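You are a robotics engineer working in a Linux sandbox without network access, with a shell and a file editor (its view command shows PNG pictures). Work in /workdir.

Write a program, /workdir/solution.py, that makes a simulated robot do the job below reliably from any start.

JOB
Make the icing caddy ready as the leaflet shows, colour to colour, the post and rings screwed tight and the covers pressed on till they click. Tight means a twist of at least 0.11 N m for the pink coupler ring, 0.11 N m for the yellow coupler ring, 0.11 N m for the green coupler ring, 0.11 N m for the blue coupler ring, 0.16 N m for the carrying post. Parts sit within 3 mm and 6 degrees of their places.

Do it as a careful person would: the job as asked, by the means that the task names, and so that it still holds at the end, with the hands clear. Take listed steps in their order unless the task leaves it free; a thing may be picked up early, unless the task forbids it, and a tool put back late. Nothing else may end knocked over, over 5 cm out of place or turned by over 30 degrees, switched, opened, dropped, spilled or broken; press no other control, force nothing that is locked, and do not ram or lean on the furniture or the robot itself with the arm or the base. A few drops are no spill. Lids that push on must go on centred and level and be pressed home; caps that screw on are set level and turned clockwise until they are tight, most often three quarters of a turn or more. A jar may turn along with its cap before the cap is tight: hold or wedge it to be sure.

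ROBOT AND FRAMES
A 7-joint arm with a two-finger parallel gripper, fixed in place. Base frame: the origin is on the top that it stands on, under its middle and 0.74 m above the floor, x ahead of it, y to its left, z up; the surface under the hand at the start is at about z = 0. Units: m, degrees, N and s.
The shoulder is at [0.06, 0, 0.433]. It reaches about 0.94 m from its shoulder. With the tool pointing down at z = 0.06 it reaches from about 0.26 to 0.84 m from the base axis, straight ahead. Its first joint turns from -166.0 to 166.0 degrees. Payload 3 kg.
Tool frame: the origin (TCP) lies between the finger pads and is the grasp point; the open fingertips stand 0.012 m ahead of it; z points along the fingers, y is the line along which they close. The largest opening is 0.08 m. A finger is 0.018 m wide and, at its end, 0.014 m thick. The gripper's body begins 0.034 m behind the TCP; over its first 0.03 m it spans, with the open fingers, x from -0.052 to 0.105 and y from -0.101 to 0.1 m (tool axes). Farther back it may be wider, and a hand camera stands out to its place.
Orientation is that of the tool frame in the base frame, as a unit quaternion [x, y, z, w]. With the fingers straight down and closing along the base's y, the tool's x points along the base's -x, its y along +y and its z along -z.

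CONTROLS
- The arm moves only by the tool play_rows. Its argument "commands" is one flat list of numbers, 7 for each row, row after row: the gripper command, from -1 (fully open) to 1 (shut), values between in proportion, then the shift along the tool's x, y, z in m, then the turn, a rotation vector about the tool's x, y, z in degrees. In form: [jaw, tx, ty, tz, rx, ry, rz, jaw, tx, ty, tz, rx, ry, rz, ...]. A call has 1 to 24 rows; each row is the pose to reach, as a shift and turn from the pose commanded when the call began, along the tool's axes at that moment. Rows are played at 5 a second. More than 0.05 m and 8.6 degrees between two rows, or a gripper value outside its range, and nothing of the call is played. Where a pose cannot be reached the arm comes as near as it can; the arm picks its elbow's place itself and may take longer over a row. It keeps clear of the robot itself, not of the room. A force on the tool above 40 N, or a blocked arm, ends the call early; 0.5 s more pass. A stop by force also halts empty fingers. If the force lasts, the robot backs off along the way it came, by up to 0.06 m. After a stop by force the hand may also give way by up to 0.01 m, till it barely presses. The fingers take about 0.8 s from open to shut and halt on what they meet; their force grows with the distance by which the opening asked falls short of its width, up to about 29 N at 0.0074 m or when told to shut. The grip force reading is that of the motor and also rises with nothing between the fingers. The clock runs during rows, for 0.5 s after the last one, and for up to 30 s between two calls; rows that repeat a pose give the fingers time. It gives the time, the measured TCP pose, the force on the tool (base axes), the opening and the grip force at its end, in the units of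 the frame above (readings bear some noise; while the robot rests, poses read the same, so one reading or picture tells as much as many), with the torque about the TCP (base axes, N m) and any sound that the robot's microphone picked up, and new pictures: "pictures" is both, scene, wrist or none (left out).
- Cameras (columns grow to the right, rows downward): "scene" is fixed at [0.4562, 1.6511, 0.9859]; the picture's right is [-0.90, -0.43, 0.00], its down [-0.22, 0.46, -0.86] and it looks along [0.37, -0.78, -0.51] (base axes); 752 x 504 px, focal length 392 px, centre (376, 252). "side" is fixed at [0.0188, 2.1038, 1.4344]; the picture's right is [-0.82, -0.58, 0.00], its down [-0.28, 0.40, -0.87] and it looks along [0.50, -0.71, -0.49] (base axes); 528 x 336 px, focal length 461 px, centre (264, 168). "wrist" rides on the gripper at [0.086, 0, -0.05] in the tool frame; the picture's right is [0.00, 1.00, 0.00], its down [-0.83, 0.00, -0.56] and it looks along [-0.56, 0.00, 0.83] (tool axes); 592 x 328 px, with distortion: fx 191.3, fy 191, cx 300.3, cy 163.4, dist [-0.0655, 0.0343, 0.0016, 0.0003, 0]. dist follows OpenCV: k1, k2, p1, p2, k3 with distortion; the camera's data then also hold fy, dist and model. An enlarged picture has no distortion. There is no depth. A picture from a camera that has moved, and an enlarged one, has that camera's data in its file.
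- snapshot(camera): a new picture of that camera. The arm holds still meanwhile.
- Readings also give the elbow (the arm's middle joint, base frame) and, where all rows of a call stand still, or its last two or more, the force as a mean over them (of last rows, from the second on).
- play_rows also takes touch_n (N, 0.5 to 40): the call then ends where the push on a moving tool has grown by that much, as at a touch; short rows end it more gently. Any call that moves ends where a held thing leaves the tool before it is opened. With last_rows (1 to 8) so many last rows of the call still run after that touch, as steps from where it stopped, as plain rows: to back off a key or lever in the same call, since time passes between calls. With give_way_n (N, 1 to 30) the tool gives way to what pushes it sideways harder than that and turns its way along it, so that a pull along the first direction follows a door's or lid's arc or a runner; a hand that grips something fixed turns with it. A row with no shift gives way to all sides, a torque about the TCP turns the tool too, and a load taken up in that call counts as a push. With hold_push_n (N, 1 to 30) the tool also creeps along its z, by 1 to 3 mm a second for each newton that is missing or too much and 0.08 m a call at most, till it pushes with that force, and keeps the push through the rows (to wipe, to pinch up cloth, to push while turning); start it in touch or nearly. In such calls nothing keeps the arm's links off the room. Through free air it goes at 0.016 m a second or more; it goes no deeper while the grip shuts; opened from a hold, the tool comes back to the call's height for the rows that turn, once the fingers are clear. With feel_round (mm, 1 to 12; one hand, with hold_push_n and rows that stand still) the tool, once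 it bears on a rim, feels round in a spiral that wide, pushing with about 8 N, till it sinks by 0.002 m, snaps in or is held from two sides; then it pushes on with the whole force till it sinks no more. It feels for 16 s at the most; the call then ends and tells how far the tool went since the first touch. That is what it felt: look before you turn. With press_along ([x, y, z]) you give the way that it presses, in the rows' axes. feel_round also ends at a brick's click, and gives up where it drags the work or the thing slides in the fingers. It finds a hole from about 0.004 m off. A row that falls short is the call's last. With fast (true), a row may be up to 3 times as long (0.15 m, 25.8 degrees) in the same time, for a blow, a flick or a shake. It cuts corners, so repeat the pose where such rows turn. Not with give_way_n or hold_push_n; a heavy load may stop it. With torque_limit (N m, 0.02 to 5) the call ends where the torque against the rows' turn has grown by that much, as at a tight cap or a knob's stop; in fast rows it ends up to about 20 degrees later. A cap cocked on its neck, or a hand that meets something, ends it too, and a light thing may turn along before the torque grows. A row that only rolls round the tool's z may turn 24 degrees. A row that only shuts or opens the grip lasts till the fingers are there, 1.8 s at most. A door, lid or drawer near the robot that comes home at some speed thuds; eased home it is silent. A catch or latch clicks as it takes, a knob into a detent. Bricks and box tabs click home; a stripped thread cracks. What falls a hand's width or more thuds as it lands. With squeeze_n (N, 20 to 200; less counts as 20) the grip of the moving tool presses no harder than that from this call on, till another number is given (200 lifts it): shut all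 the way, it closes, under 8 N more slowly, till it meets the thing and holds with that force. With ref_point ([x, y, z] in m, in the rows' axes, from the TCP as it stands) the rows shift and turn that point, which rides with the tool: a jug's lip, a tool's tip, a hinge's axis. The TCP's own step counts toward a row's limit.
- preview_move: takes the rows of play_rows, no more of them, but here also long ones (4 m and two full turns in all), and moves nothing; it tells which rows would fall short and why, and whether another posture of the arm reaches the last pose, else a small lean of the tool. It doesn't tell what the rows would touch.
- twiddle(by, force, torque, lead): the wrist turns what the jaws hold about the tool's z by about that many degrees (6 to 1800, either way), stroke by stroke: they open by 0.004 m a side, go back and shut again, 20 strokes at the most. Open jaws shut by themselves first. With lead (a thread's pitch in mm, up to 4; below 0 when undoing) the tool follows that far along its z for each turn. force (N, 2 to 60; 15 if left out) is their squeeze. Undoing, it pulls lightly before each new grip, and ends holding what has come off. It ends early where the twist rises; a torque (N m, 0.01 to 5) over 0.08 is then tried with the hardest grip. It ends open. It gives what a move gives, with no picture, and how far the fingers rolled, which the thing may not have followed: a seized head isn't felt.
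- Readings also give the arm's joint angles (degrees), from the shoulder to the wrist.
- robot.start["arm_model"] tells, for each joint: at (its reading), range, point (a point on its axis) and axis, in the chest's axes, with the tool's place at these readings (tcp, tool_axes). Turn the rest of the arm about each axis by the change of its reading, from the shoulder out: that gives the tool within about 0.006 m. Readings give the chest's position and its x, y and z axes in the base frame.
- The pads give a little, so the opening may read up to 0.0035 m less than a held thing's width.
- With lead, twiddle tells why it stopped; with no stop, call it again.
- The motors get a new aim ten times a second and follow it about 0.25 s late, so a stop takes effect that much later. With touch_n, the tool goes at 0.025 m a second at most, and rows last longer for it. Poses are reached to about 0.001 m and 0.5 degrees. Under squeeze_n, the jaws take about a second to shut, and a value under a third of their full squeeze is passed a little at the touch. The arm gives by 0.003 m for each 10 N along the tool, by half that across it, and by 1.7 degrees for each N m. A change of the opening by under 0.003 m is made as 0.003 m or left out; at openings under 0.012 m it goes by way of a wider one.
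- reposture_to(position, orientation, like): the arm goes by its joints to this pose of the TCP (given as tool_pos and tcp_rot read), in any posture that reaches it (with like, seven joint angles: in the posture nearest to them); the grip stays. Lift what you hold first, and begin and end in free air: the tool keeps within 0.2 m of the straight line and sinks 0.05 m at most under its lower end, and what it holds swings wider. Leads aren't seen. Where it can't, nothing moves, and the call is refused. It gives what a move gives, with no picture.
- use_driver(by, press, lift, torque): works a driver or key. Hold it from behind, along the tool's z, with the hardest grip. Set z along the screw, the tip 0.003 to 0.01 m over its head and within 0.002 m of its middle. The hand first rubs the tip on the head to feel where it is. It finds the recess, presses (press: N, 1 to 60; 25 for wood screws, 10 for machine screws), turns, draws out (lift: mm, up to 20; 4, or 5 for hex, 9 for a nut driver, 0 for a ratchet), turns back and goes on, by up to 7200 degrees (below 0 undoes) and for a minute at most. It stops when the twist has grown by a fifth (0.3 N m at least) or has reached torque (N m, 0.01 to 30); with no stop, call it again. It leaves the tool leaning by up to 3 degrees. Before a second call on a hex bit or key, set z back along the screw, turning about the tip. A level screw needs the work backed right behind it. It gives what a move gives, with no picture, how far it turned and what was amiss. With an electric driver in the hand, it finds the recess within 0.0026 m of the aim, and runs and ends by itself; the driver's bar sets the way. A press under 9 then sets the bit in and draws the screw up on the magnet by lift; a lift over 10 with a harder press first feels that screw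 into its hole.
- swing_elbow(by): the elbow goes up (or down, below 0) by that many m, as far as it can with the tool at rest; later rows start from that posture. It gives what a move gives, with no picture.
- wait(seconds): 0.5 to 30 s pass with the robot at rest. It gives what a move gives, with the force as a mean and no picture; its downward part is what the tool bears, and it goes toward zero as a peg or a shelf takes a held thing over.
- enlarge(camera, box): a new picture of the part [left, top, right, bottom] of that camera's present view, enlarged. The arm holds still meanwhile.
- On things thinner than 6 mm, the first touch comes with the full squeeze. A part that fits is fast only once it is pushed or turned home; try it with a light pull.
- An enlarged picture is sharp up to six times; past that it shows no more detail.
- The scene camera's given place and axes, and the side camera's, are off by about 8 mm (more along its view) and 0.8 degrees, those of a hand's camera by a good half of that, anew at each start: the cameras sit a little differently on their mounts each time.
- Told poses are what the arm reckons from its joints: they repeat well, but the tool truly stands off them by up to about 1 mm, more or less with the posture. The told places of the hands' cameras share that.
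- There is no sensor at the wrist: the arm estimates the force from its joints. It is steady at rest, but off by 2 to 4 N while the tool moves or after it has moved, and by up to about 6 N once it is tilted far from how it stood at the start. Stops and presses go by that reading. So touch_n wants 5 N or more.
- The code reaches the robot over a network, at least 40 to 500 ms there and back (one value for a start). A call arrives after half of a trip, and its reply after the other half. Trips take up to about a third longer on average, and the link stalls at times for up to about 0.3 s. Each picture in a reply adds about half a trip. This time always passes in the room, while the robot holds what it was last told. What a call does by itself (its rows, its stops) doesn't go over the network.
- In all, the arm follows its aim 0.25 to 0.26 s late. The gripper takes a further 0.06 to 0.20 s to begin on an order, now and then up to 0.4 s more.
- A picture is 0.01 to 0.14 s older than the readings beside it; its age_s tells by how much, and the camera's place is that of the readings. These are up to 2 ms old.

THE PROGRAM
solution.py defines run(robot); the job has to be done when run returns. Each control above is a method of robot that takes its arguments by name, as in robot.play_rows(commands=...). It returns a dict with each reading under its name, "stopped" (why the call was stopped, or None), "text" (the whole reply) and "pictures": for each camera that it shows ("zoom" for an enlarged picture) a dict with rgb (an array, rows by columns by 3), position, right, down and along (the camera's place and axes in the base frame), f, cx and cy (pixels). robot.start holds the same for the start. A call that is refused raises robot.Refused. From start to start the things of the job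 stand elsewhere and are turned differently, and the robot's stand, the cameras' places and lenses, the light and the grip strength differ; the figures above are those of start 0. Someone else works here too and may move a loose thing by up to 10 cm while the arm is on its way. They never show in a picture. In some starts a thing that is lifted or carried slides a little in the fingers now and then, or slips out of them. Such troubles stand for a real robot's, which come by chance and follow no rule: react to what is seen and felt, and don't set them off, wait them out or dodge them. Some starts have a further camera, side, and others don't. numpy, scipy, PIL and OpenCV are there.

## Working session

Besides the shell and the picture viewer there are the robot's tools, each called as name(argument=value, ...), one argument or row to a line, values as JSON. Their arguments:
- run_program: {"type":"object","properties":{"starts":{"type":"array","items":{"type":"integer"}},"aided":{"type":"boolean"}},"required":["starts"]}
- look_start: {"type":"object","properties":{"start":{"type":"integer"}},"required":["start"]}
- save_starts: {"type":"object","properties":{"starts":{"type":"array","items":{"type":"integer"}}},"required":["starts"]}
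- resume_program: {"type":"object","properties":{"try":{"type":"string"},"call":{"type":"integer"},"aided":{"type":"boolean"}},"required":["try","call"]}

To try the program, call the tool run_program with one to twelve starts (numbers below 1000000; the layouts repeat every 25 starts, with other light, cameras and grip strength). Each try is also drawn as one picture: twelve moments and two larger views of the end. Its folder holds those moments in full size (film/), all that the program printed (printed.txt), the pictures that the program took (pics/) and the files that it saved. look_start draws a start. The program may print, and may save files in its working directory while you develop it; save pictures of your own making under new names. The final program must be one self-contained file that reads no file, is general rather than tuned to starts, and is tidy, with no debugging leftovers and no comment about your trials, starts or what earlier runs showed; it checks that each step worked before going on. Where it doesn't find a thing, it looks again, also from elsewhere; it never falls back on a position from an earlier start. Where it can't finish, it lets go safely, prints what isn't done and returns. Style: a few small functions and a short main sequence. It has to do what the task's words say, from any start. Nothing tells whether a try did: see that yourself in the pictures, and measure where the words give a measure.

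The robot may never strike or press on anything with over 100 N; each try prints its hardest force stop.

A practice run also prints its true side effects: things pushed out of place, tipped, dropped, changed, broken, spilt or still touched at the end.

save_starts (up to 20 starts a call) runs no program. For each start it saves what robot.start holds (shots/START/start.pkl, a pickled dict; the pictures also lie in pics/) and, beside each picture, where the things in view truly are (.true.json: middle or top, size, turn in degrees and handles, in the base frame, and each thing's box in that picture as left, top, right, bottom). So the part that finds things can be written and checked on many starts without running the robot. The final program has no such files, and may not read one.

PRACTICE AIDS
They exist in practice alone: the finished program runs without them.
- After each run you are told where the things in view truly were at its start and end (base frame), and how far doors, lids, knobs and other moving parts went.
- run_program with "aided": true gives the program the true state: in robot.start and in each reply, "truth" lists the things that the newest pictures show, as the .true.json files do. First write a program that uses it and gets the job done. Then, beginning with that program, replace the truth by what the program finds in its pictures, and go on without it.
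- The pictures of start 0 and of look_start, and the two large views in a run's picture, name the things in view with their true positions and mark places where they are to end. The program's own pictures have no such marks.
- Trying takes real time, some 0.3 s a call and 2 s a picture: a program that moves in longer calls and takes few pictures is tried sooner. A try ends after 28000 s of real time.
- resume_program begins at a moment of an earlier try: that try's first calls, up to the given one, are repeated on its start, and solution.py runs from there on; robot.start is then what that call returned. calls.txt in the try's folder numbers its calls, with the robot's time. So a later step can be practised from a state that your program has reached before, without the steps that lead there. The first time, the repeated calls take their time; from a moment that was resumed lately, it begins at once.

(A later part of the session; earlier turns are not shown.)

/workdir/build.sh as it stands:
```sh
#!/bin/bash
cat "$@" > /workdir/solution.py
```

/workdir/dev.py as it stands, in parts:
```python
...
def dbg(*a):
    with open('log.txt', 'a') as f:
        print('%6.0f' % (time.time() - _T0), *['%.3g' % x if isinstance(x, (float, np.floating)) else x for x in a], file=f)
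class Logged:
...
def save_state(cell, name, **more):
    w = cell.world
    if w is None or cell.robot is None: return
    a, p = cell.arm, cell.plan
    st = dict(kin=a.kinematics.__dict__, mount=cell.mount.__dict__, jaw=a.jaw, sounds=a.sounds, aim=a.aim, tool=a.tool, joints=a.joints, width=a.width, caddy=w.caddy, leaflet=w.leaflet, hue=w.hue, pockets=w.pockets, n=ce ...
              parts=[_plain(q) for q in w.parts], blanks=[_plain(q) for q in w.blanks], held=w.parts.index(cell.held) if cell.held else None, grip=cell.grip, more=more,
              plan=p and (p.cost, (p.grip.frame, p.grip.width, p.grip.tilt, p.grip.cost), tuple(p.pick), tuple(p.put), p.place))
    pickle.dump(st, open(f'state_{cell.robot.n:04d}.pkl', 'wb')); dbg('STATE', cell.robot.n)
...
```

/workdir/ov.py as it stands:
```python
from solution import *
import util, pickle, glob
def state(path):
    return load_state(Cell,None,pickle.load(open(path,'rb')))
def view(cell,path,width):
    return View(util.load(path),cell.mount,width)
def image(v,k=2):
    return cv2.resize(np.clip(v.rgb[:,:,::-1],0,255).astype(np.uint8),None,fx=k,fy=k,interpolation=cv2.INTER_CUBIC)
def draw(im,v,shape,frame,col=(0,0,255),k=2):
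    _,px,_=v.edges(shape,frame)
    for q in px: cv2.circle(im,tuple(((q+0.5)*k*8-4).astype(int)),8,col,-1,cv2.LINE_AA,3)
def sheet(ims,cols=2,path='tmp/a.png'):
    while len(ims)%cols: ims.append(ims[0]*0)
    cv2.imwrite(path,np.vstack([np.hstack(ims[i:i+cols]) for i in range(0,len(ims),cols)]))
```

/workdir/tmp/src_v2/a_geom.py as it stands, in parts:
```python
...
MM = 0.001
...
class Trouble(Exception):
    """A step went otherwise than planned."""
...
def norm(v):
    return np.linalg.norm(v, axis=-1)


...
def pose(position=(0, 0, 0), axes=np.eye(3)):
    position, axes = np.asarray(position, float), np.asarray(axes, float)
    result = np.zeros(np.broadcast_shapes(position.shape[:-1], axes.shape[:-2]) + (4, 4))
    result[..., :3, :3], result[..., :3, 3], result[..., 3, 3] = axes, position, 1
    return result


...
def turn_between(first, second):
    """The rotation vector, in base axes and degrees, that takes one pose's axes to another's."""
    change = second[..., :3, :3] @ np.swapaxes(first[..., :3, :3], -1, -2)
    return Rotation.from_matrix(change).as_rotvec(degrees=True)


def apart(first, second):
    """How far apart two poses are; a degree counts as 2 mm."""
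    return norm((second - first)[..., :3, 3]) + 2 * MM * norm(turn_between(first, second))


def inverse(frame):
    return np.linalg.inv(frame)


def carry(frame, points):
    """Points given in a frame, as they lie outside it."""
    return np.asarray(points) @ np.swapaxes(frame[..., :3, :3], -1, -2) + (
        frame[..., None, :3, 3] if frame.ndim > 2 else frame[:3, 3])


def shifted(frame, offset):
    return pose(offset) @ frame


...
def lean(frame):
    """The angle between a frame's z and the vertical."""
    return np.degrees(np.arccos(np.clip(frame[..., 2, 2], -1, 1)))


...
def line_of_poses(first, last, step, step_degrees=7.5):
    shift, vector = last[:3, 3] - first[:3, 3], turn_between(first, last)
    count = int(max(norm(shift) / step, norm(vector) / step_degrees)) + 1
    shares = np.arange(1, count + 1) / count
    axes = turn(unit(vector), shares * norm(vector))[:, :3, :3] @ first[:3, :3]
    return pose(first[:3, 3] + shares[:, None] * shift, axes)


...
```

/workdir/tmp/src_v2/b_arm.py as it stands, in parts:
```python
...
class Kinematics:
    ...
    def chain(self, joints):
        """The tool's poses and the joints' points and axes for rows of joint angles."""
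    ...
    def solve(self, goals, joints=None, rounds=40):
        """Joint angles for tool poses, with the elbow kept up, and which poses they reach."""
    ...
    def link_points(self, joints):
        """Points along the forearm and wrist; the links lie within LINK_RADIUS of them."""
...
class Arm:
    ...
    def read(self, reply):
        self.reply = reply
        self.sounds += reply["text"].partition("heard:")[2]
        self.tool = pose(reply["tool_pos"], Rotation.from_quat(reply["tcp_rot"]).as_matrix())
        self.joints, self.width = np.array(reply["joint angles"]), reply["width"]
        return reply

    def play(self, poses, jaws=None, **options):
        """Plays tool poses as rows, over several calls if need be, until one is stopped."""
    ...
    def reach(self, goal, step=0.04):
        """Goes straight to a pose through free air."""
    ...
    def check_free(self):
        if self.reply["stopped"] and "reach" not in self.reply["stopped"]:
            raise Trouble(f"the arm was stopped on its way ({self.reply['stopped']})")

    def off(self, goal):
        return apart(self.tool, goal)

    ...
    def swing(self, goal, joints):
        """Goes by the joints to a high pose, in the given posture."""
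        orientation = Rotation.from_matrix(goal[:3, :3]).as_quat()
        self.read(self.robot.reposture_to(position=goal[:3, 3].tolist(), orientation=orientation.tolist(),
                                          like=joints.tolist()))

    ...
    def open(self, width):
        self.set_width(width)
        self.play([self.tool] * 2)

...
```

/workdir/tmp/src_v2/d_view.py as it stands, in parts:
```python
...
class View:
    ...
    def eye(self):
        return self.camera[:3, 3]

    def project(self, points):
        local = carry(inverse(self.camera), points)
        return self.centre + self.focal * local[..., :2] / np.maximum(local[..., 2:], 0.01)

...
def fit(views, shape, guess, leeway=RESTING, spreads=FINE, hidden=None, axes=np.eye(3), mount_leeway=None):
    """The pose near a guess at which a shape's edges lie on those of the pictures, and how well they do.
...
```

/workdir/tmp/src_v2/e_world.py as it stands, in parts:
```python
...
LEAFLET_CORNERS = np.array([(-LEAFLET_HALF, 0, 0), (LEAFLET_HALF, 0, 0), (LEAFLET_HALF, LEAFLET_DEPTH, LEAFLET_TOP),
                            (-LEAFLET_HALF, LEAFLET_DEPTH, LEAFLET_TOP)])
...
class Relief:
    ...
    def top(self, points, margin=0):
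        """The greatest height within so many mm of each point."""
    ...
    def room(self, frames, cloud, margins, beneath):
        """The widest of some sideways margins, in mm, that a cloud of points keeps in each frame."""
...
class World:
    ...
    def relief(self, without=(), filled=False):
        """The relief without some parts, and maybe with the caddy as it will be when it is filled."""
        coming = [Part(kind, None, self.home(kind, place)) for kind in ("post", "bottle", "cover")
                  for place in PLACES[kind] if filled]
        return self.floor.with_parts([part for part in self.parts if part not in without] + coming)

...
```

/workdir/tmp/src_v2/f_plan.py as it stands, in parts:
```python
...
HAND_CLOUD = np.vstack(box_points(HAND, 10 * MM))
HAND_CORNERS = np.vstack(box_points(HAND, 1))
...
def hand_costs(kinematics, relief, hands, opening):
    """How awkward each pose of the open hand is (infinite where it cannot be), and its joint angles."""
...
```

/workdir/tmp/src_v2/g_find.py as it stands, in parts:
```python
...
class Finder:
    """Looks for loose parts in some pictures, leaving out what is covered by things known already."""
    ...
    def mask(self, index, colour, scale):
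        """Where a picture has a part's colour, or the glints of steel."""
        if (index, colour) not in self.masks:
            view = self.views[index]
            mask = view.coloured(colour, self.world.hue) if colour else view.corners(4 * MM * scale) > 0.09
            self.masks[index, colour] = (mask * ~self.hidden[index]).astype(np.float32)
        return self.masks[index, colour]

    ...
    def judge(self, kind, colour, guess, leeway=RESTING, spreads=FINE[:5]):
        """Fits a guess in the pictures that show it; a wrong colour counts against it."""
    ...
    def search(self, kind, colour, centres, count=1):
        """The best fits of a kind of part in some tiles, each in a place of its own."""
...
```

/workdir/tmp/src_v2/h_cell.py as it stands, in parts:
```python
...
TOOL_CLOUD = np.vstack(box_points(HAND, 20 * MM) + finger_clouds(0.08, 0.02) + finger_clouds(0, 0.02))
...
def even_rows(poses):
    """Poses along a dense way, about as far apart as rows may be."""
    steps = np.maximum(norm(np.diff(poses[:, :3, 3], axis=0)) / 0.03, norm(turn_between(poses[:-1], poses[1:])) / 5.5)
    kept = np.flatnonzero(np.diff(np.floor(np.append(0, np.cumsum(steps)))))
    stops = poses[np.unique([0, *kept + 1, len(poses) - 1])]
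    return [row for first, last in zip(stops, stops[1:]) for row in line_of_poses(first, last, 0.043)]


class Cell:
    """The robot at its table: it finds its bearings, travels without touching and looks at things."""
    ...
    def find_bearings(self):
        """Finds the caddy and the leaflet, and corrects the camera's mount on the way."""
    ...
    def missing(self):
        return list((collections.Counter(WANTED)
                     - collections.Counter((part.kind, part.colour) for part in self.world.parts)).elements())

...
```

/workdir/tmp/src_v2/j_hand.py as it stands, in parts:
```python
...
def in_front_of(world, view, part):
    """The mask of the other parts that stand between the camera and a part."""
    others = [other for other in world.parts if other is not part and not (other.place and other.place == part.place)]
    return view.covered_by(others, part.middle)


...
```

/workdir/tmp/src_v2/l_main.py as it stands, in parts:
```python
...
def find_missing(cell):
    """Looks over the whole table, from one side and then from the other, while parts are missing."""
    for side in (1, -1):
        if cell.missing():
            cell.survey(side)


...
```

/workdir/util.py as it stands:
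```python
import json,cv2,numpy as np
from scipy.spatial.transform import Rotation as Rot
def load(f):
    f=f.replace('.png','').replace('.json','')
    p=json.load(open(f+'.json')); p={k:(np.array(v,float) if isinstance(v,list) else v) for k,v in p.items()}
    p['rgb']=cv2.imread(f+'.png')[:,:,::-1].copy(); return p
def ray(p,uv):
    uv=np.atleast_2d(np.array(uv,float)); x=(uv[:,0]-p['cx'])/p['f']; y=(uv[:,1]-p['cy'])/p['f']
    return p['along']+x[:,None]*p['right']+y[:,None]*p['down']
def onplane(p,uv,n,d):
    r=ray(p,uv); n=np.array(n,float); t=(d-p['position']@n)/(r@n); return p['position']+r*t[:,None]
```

```bash
cd /workdir && cat > sl.sh <<'EOF'
#!/bin/bash
# short log: sl.sh RUN  (only what is unusual)
d=$(ls -d runs/$1* | head -1); echo "== $d"
python3 - $d/log.txt <<'PY'
import sys,re
L=open(sys.argv[1]).read().split('\n'); last=''
for l in L:
    t=l.split()
    if len(t)<2: continue
    k=t[1]; s=None
    num=lambda x:[float(v) for v in re.findall(r'-?\d+\.?\d*(?:e-?\+?\d+)?',x)]
    if k.startswith('#'):
        last=k
        l=re.sub(r'stops so far: \d+(, the hardest at \d+ N)?|mean force: \[[^]]*\]|; the commanded pose.*| T \[[^]]*\]','',l)
        if re.search('leant|blocked|passed its limit|REFUSED|left the tool|thud|crack|felt|short|repo|swin',l): s=l
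    elif k=='TROUBLE': s=l[:110]
    elif k in('found','refit','grip','seated','support','caddy'):
        q,e=num(l[7:])[:2]
        if q<0.5: s=l
        if k=='grip' and max(map(abs,num(l[7:])[2:8]))>5: s=l
    elif k=='PLAN':
        if 'None' in l or num(l[7:])[0]>5: s=l
    elif k=='felt': s=l
    elif k=='twist' and not 0.2<num(l[7:])[0]<0.5: s=l
    elif k=='touch' and abs(num(l[7:])[2])>2.5: s=l
    if s: print(last if not k.startswith('#') else '',re.sub(r' +',' ',s)[:200])
print('real time',L[-2].split()[0])
PY
EOF
awk '$2=="#377",$2=="#381"' runs/018_start0/log.txt | cut -c1-230; ls runs/018_start0/film; cat > t7.py <<'EOF'
from ov import *
import sys
cell=state(sys.argv[1]); K=cell.arm.kinematics; W=cell.world; R=W.relief()
q=np.array([[float(v) for v in sys.argv[2].split()]])
tool,pts,ax=K.chain(q); print('tool',tool[0,:3,3]*1e3,'elbow',pts[0,3]*1e3,'wrist',pts[0,5]*1e3)
L=K.link_points(q)[0]
for m in (20,45,60): print(m,((L[:,2]-R.top(L,m))*1e3).round())
qq,ok=K.solve(tool); print('mine',qq.round(),K.chain(qq)[1][0,3]*1e3); L=K.link_points(qq)[0]; print(((L[:,2]-R.top(L,45))*1e3).round())
P=carry(tool[0],HAND_CLOUD); 
for m in (0,5,15): d=P[:,2]-R.top(P,m); print(m,d.min(),HAND_CLOUD[d.argmin()]*1e3,P[d.argmin()]*1e3)
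print('leaflet',carry(W.leaflet,LEAFLET_CORNERS)*1e3)
EOF
python3 t7.py runs/018_start0/state_0218.pkl "31 61 -25 94 -11 37 -64"; ls runs/018_start0/state_03[78]*; python3 t7.py runs/018_start0/state_0380.pkl "2 36 40 119 -9 58 -73"
```

```text
  1497 #377 play 7r j-0.10 [ -0.2   0.1 -50. ] [0. 0. 0.]  -> t1045.0 [464.2 312.5 174.7] F [-0.4, 2.0, 1.1] T [-0.15, 0.01, -0.18] w44.1 q [ -2  27  36 133 -33  29 -87] mean force: [-0.19, 1.32, 0.71] | stops so far: 1
  1497 #378 pic
  1498 seated green ring 0.592 13 [-0.36  0.3  -0.47] 0.0822
  1498 STATE 378
  1498 options yellow cover yellow 0.006 [np.float64(4.6)]
  1498 PLAN yellow cover yellow 4.64 60 0.028 0.04 [0.33 0.33 0.03] 90
  1503 #379 play 17r j-0.10 [-74.6   3.   12.7] [-25.5 -15.9  26.4]  -> t1050.3 [401.6 352.5 171.4] F [-0.8, -2.3, 26.2] T [0.52, -0.12, -0.2] w41.6 q [  2  36  40 119  -9  58 -73] mean force: [-0.88, -2.1, 26.38] | stops so far: 
  1507 #380 play 3r j-0.10 [ 2.6 -1.5  9.1] [-1.   0.2  0.7]  -> t1051.4 [402.5 353.1 170.7] F [2.0, 1.7, 2.5] T [-0.01, 0.0, 0.02] w40.0 q [  2  36  40 119  -9  58 -73] stops so far: 2, the hardest at 49 N | stopped in row 2: the
  1507 TROUBLE the arm was stopped on its way (stopped in row 2: the force on the tool passed its limit at 49 N (the readings are from after the stop); the commanded pose is now the measured one)
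  1507 STATE 380
  1511 #381 play 7r j0.00 [ -8.5  22.7 -43.7] [-0. -0. -0.]  -> t1053.6 [402.1 352.4 220. ] F [0.4, 0.9, -0.3] T [0.03, 0.0, -0.06] w40.1 q [  0  30  43 120  -6  63 -74] mean force: [0.22, 0.71, -0.46] | stops so far: 2, the harde
00_0s.png
01_48s.png
02_70s.png
03_163s.png
04_248s.png
05_346s.png
06_429s.png
07_589s.png
08_818s.png
09_1067s.png
10_1185s.png
11_1356s.png
tool [697.58  34.35  40.29] elbow [346.   131.19 520.69] wrist [618.6  103.3  239.36]
20 [250. 225.  84. 306. 282. 257. 362. 338. 313. 417. 408. 370. 415. 417. 418. 206.]
45 [228. 151.  64. 306. 250. 177. 362. 338. 313. 374. 375. 352. 372. 374. 375. 206.]
60 [226. 124.  64. 274. 201. 136. 348. 338. 281. 348. 349. 351. 346. 348. 349. 174.]
mine [[  9.  57.  -1.  92. -43.  45. -47.]] [366.33  48.14 535.65]
[232. 236.  98. 313. 293. 273. 370. 350. 330. 358. 339. 318. 342. 323. 302. 206.]
0 0.0356412587245743 [  0.   -4.9 -34. ] [702.53  51.16  69.85]
5 0.03155896634234959 [  0.    4.9 -34. ] [692.72  51.18  69.84]
15 0.02661244003715152 [-10.    14.71 -34.  ] [682.93  59.9   64.9 ]
leaflet [[ 564.9   -18.93    0.05]
 [ 259.35  269.24   -0.06]
 [ 157.07  160.89  256.93]
 [ 462.61 -127.28  257.05]]
runs/018_start0/state_0378.pkl
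runs/018_start0/state_0380.pkl
runs/018_start0/state_0387.pkl
runs/018_start0/state_0389.pkl
tool [404.68 355.51 175.16] elbow [294.91  61.28 651.47] wrist [452.21 308.5  389.98]
20 [202. 239. 259. 412. 428. 445. 464. 481. 497. 472. 492. 513. 425. 446. 465. 311.]
45 [202. 239. 255. 380. 396. 413. 464. 481. 497. 429. 449. 470. 382. 403. 422. 311.]
60 [202. 219. 255. 255. 321. 364. 449. 470. 491. 403. 423. 444. 356. 377. 396. 235.]
mine [[ 41.  28.   0. 119.  17.  59. -92.]] [226.67 146.39 672.7 ]
[216. 245. 254. 397. 406. 309. 484. 493. 474. 443. 484. 525. 402. 443. 484. 311.]
0 0.03366333751400352 [104.69 -17.   -63.46] [496.44 278.28 205.05]
5 0.028413537766871805 [100.03 -17.   -56.56] [490.98 281.76 199.8 ]
15 0.023162873752390872 [ 95.37 -17.   -49.65] [485.52 285.24 194.55]
leaflet [[ 564.9   -18.93    0.05]
 [ 259.35  269.24   -0.06]
 [ 157.07  160.89  256.93]
 [ 462.61 -127.28  257.05]]
```

```bash
cd /workdir && grep -B2 -E "refit (green|pink) bottle" runs/018_start0/log.txt | cut -c1-150; ls runs/018_start0/pics | head -3; ls runs/018_start0/state_01[12]*; cat > t8.py <<'EOF'
from ov import *
import json
cell=state('runs/018_start0/state_0218.pkl'); K=cell.arm.kinematics
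cam=json.load(open('start0/pics/000_scene.json')); print(cam.keys())
C=pose(cam['position'],np.stack([cam['right'],cam['down'],cam['along']],1))
ims=[]
for f,q in (('07_589s',[5,84,19,46,-24,32,-181]),('11_1356s',[15,-11,15,134,3,57,-17])):
    im=cv2.imread(f'runs/018_start0/film/{f}.png'); k=4; im=cv2.resize(im,None,fx=k,fy=k,interpolation=cv2.INTER_CUBIC)
    t,p,a=K.chain(np.array([q],float))
    for P,c in ((p[0,5],(0,255,0)),(p[0,5]+0.13*a[0,5],(0,0,255)),(p[0,5]-0.13*a[0,5],(255,0,0)),(p[0,3],(0,255,0)),(t[0,:3,3],(0,255,255))):
        l=carry(inverse(C),P); u=(np.array([cam['cx'],cam['cy']])+cam['f']*l[:2]/l[2])*k; cv2.circle(im,tuple(u.astype(int)),5,c,-1)
    ims.append(im[200:1400,1600:3000])
cv2.imwrite('tmp/a.png',cv2.resize(np.hstack(ims),None,fx=0.5,fy=0.5,interpolation=cv2.INTER_AREA))
EOF
python3 t8.py
```

```text
   516 #118 play 11r j0.07 [-222.1 -128.2  -25.1] [-2.8 -0.2 22.3]  -> t364.8 [728.   48.4 159.5] F [1.1, 0.7, -1.5] T [-0.05, 0.11, -0.16] w37.4 q [ 
   517 #119 pic
   518 refit green bottle 0.352 -7.67 [-0.61  0.37 -0.  ] [ 0.   -0.   -0.71]
--
   540 #128 play 12r j0.07 [-49.8  24.2  39.6] [  4.6   2.9 -54.1]  -> t388.3 [727.3  49.1 158.7] F [1.5, 0.0, 1.9] T [0.02, 0.29, -0.2] w37.4 q [  -3
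   541 #129 pic
   541 refit green bottle 0.569 27.1 [ 0.23 -0.62  0.  ] [ 0.   -0.01 -0.19]
--
   577 #140 play 22r j0.07 [ 305.  -290.9   46.4] [-3.7 -7.2 56.1]  -> t417.0 [822.7  88.3 158.6] F [0.9, 1.1, 0.8] T [-0.21, 0.18, -0.12] w37.4 q [  
   578 #141 pic
   579 refit pink bottle 0.485 13.7 [-0.22 -0.48  0.  ] [-0.   -0.    0.71]
000_scene.json
000_scene.png
000_side.json
runs/018_start0/state_0116.pkl
runs/018_start0/state_0117.pkl
runs/018_start0/state_0119.pkl
runs/018_start0/state_0126.pkl
dict_keys(['position', 'right', 'down', 'along', 'f', 'cx', 'cy', 'age_s'])
```

View /workdir/tmp/a.png

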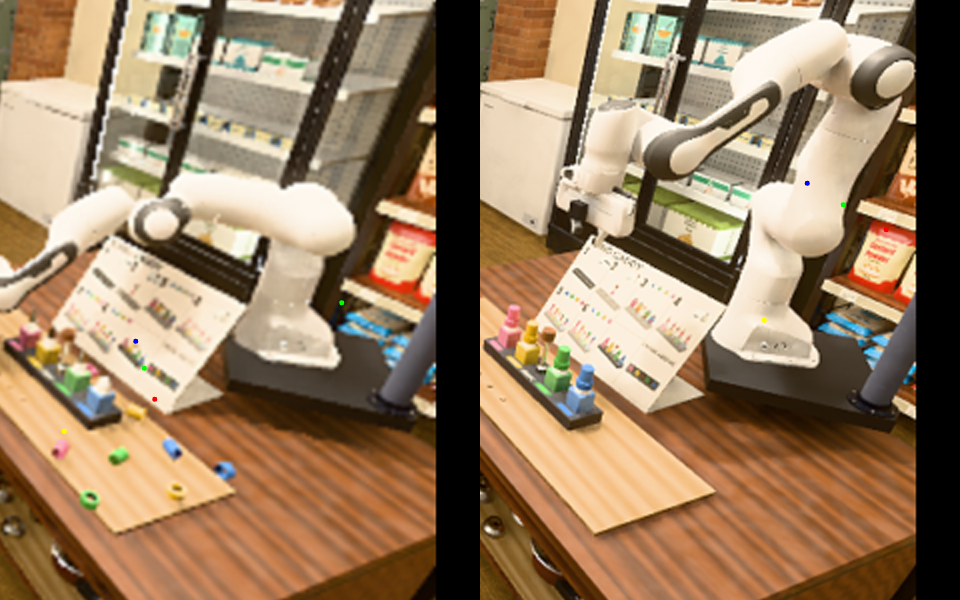

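```bash
cd /workdir && ls runs/018_start0/pics | sed -n '60,70p' | tr '\n' ' '; cat > t8.py <<'EOF'
from ov import *
cell=state('runs/018_start0/state_0117.pkl'); K=cell.arm.kinematics; W=cell.world
print(K.chain(np.array([[5,84,19,46,-24,32,-181.]]))[2][0,5])
import re
pics=[l.split()[1] for l in open('runs/018_start0/log.txt') if l.strip().endswith(' pic')]
files=sorted(glob.glob('runs/018_start0/pics/*zoom*.png')); print(len(pics),len(files))
ims=[]
for call,col in (('#119','green'),('#141','pink')):
    v=view(cell,files[pics.index(call)],0.0374); p=[p for p in W.parts if p.kind=='bottle' and p.colour==col][0]
    F=Finder([v],W,[in_front_of(W,v,p)]); f=fit([v],p.shape,p.frame,hidden=F.hidden); j=F.judge('bottle',col,p.frame); print(f.quality,j.quality)
    im=image(v,1); m=im.copy(); m[F.mask(0,col,0)>0]=(255,0,255); m[F.hidden[0]|v.fingers]//=3
    for q in v.project(carry(f.frame,p.shape.paint)): cv2.circle(m,tuple(q.astype(int)),3,(0,255,255),-1)
    draw(im,v,p.shape,f.frame,k=1); ims+=[im,m]
sheet(ims)
EOF
python3 t8.py
```

```text
129_zoom.png 133_zoom.json 133_zoom.png 135_zoom.json 135_zoom.png 141_zoom.json 141_zoom.png 145_zoom.json 145_zoom.png 148_zoom.json 148_zoom.png [-0.38  0.93 -0.  ]
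115 115
0.7389861482974467 0.35192487906442915
0.7719430503712537 0.4864552523835094
```

View /workdir/tmp/a.png

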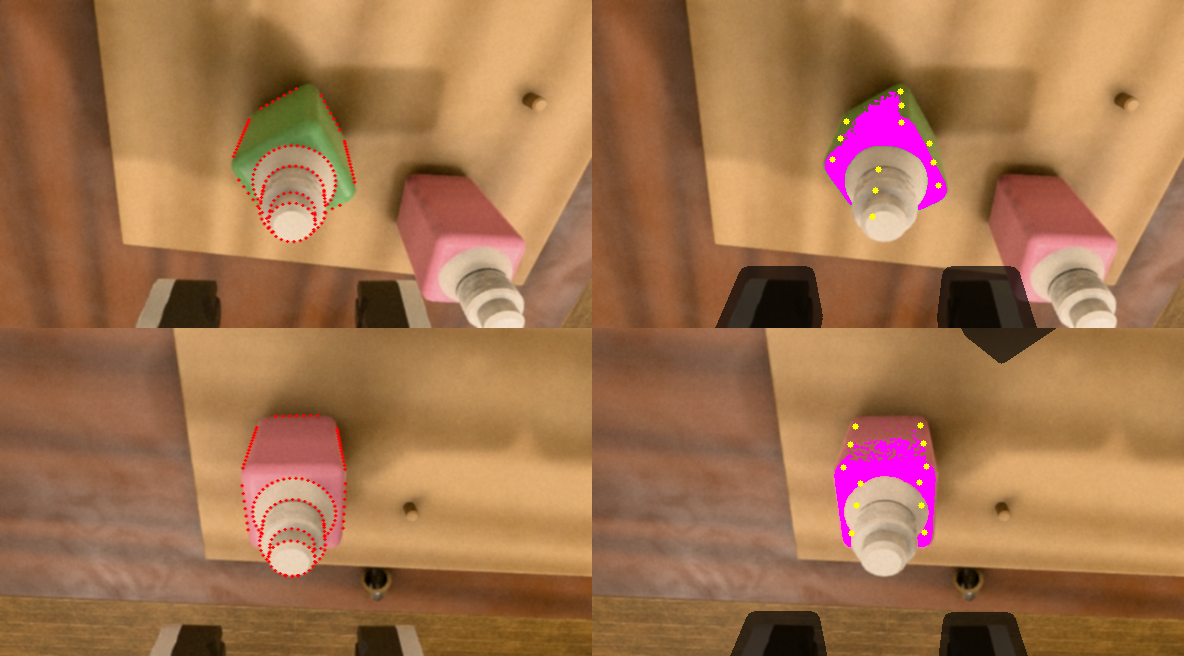

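```bash
cd /workdir && cat > sub.py <<'EOF'
def sub(path, old, new, count=1):
    path = 'src/' + path + '.py'
    s = open(path).read()
    assert old in s, (path, old)
    open(path, 'w').write(s.replace(old, new, count))
EOF
python3 - <<'EOF'
from sub import sub
sub('d_view', '"yellow": (3.2, 30, 0.18), "green": (40, 130, 0.2)', '"yellow": (3.2, 27, 0.18), "green": (27, 130, 0.2)')
sub('g_find', 'default=1) / 0.7))', 'default=1) / 0.45))')
sub('b_arm', '''        """Points along the forearm and wrist; the links lie within LINK_RADIUS of them."""
        _, points, axes = self.chain(joints)
        elbow, wrist, flange, side = points[:, 3], points[:, 5], points[:, 6], 0.055 * axes[:, 5]
        forearm = [wrist + share * (elbow - wrist) + sign * side
                   for share in (0, 0.2, 0.4, 0.6, 0.8) for sign in (-1, 0, 1)]
        return np.stack(forearm + [flange - 0.107 * axes[:, 6]], 1)


LINK_RADIUS = 0.06
''', '''        """Points along the elbow, the bowed forearm and the wrist; the links lie within 55 mm of them."""
        _, points, axes = self.chain(joints)
        elbow, wrist, flange = points[:, 3], points[:, 5], points[:, 6]
        bow = ((0, 0), (0, 0.045), (0, 0.09), (0.2, 0.08), (0.4, 0.05), (0.55, 0), (0.75, 0))
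        return np.stack([wrist + share * (elbow - wrist) + aside * axes[:, 5] for share, aside in bow]
                        + [elbow + aside * axes[:, 3] for aside in (-0.06, 0.06)]
                        + [flange - back * axes[:, 6] for back in (0.1, 0.135)], 1)

    def headroom(self, joints, relief):
        """How far the links could sink before they came too near the things on the table."""
        points = self.link_points(joints)
        return (points[..., 2] - relief.top(points, 60)).min(1) - 0.075
''')
sub('b_arm', '''        if self.reply["stopped"] and "reach" not in self.reply["stopped"]:
            raise Trouble(f"the arm was stopped on its way ({self.reply['stopped']})")
''', '''        if self.reply["stopped"] and "reach" not in self.reply["stopped"]:
            raise Trouble(f"the arm was stopped on its way ({self.reply['stopped']})")
        if norm(self.reply["ft_force"]) > 14:
            raise Trouble("the hand presses on something")
''')
sub('f_plan', '''        links = kinematics.link_points(joints[left])
        reached &= (links[..., 2] - relief.top(links, 45) > LINK_RADIUS).all(1)
''', '''        reached &= kinematics.headroom(joints[left], relief) > 0
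''')
sub('f_plan', '''def hand_costs(kinematics, relief, hands, opening):''', '''def hand_costs(kinematics, relief, hands, opening, most_slant=65):''')
sub('f_plan', '''(lean(hands) > 115) & (relief.room(hands, HAND_CORNERS''', '''(180 - lean(hands) < most_slant) & (relief.room(hands, HAND_CORNERS''')
sub('j_hand', '''    relief, change = cell.world.relief([cell.held]), apart(hand, planned.hand)
    if change > 0.06 or change > 6 * MM and np.isinf(hand_costs(cell.arm.kinematics, relief, hand[None], planned.opening)[0]):
        raise Trouble("things lie otherwise than was planned for")
''', '''    change = apart(hand, planned.hand)
    costs, _ = hand_costs(cell.arm.kinematics, cell.world.relief([cell.held]), hand[None], planned.opening, most_slant=80)
    if change > 0.06 or change > 6 * MM and np.isinf(costs[0]):
        raise Trouble("things lie otherwise than was planned for")
''')
sub('h_cell', '''        points, links = carry(poses, cloud), self.arm.kinematics.link_points(way)
        tops = np.maximum(relief.top(points, 15) + 0.025, 0 if self.held else 0.13)
        lacks = np.hstack([tops - points[..., 2], relief.top(links, 45) + LINK_RADIUS + 0.02 - links[..., 2]])
        return poses[:, 2, 3] + lacks.max(1)
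''', '''        points = carry(poses, cloud)
        lacks = np.maximum(relief.top(points, 15) + 0.025, 0 if self.held else 0.13) - points[..., 2]
        return poses[:, 2, 3] + np.maximum(lacks.max(1), 0.04 - self.arm.kinematics.headroom(way, relief))
''')
sub('h_cell', '''        rise, descent = [[*line_of_poses(first, last, 0.04), last, last] * bool(abs(first - last)[2, 3] > 2 * MM)
                         for first, last in ((arm.tool, poses[0]), (poses[-1], goal))]
        arm.play([*rise, *even_rows(poses), poses[-1], poses[-1], *descent])
        arm.check_free()
        if norm((arm.tool - goal)[:2, 3]) > 0.01 or norm(turn_between(arm.tool, goal)) > 5:
            arm.swing(shifted(poses[-1], Z * max(0, 0.32 - poses[-1, 2, 3])), joints)
        if arm.off(goal) > 3 * MM:
            arm.reach(goal)
''', '''        rise = [*line_of_poses(arm.tool, poses[0], 0.04), poses[0], poses[0]] * bool(arm.off(poses[0]) > 2 * MM)
        arm.play([*rise, *even_rows(poses), poses[-1], poses[-1]])
        arm.check_free()
        if arm.off(poses[-1]) > 0.03:
            arm.swing(shifted(poses[-1], Z * max(0, 0.32 - poses[-1, 2, 3])), joints)
        elif abs(arm.joints - joints)[2] > 15 and self.world and arm.kinematics.headroom(joints[None], self.world.relief()) < 0.1:
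            arm.raise_elbow()
        if arm.off(goal) > 3 * MM:
            arm.reach(goal)
''')
sub('b_arm', '''    def set_width(self, width):''', '''    def raise_elbow(self):
        self.read(self.robot.swing_elbow(by=0.3))

    def set_width(self, width):''')
sub('h_cell', '''        costs += options[:, 0] + np.abs''', '''        costs[relief.room(hands, TOOL_CLOUD, (15,), 0.02) == 0] = np.inf
        costs += options[:, 0] + np.abs''')
EOF
cat > exp4.py <<'EOF'

def run(robot):
    robot = Logged(robot)
    cell = Cell(robot)
    cell.find_bearings()
    dbg('mount', cell.mount.correction[:3, 3] * 1e3, turn_between(np.eye(4), cell.mount.correction), cell.world.pockets, cell.world.hue)
    find_missing(cell)
    cell.arm.play([cell.arm.tool])
    dbg('missing', cell.missing())
    print('missing', cell.missing())
    save_state(cell, 'survey')
EOF
./build.sh src/[a-z]_*.py dev.py && python3 t4.py runs/007_start0/state*.pkl
```

```text
runs/007_start0/state_0052_survey.pkl []
  green cover   r0.47 lean  90 -> None   cost  2.3 tilt   90 w 28/40 pick lean  0 put lean  0/ 90 11.9s
  post          r0.74 lean  88 -> None   cost  5.5 tilt  -82 w 12/24 pick lean  6 put lean  6/ 88 10.1s
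  tip           r0.89 lean 107 -> None   cost 13.2 tilt -127 w 20/56 pick lean 20 put lean 20/107 1.8s
  tip           r0.69 lean 107 -> None   cost  6.7 tilt  -75 w 20/32 pick lean 32 put lean 63/ 12 1.3s
  blue ring     r0.47 lean  90 -> blue   cost  6.6 tilt   60 w 35/47 pick lean 33 put lean 60/  0 0.5s
  all placed in 21 moves
```

```bash
cd /workdir && ./build.sh src/[a-z]_*.py dev.py exp4.py
```

```text
(no output)
```

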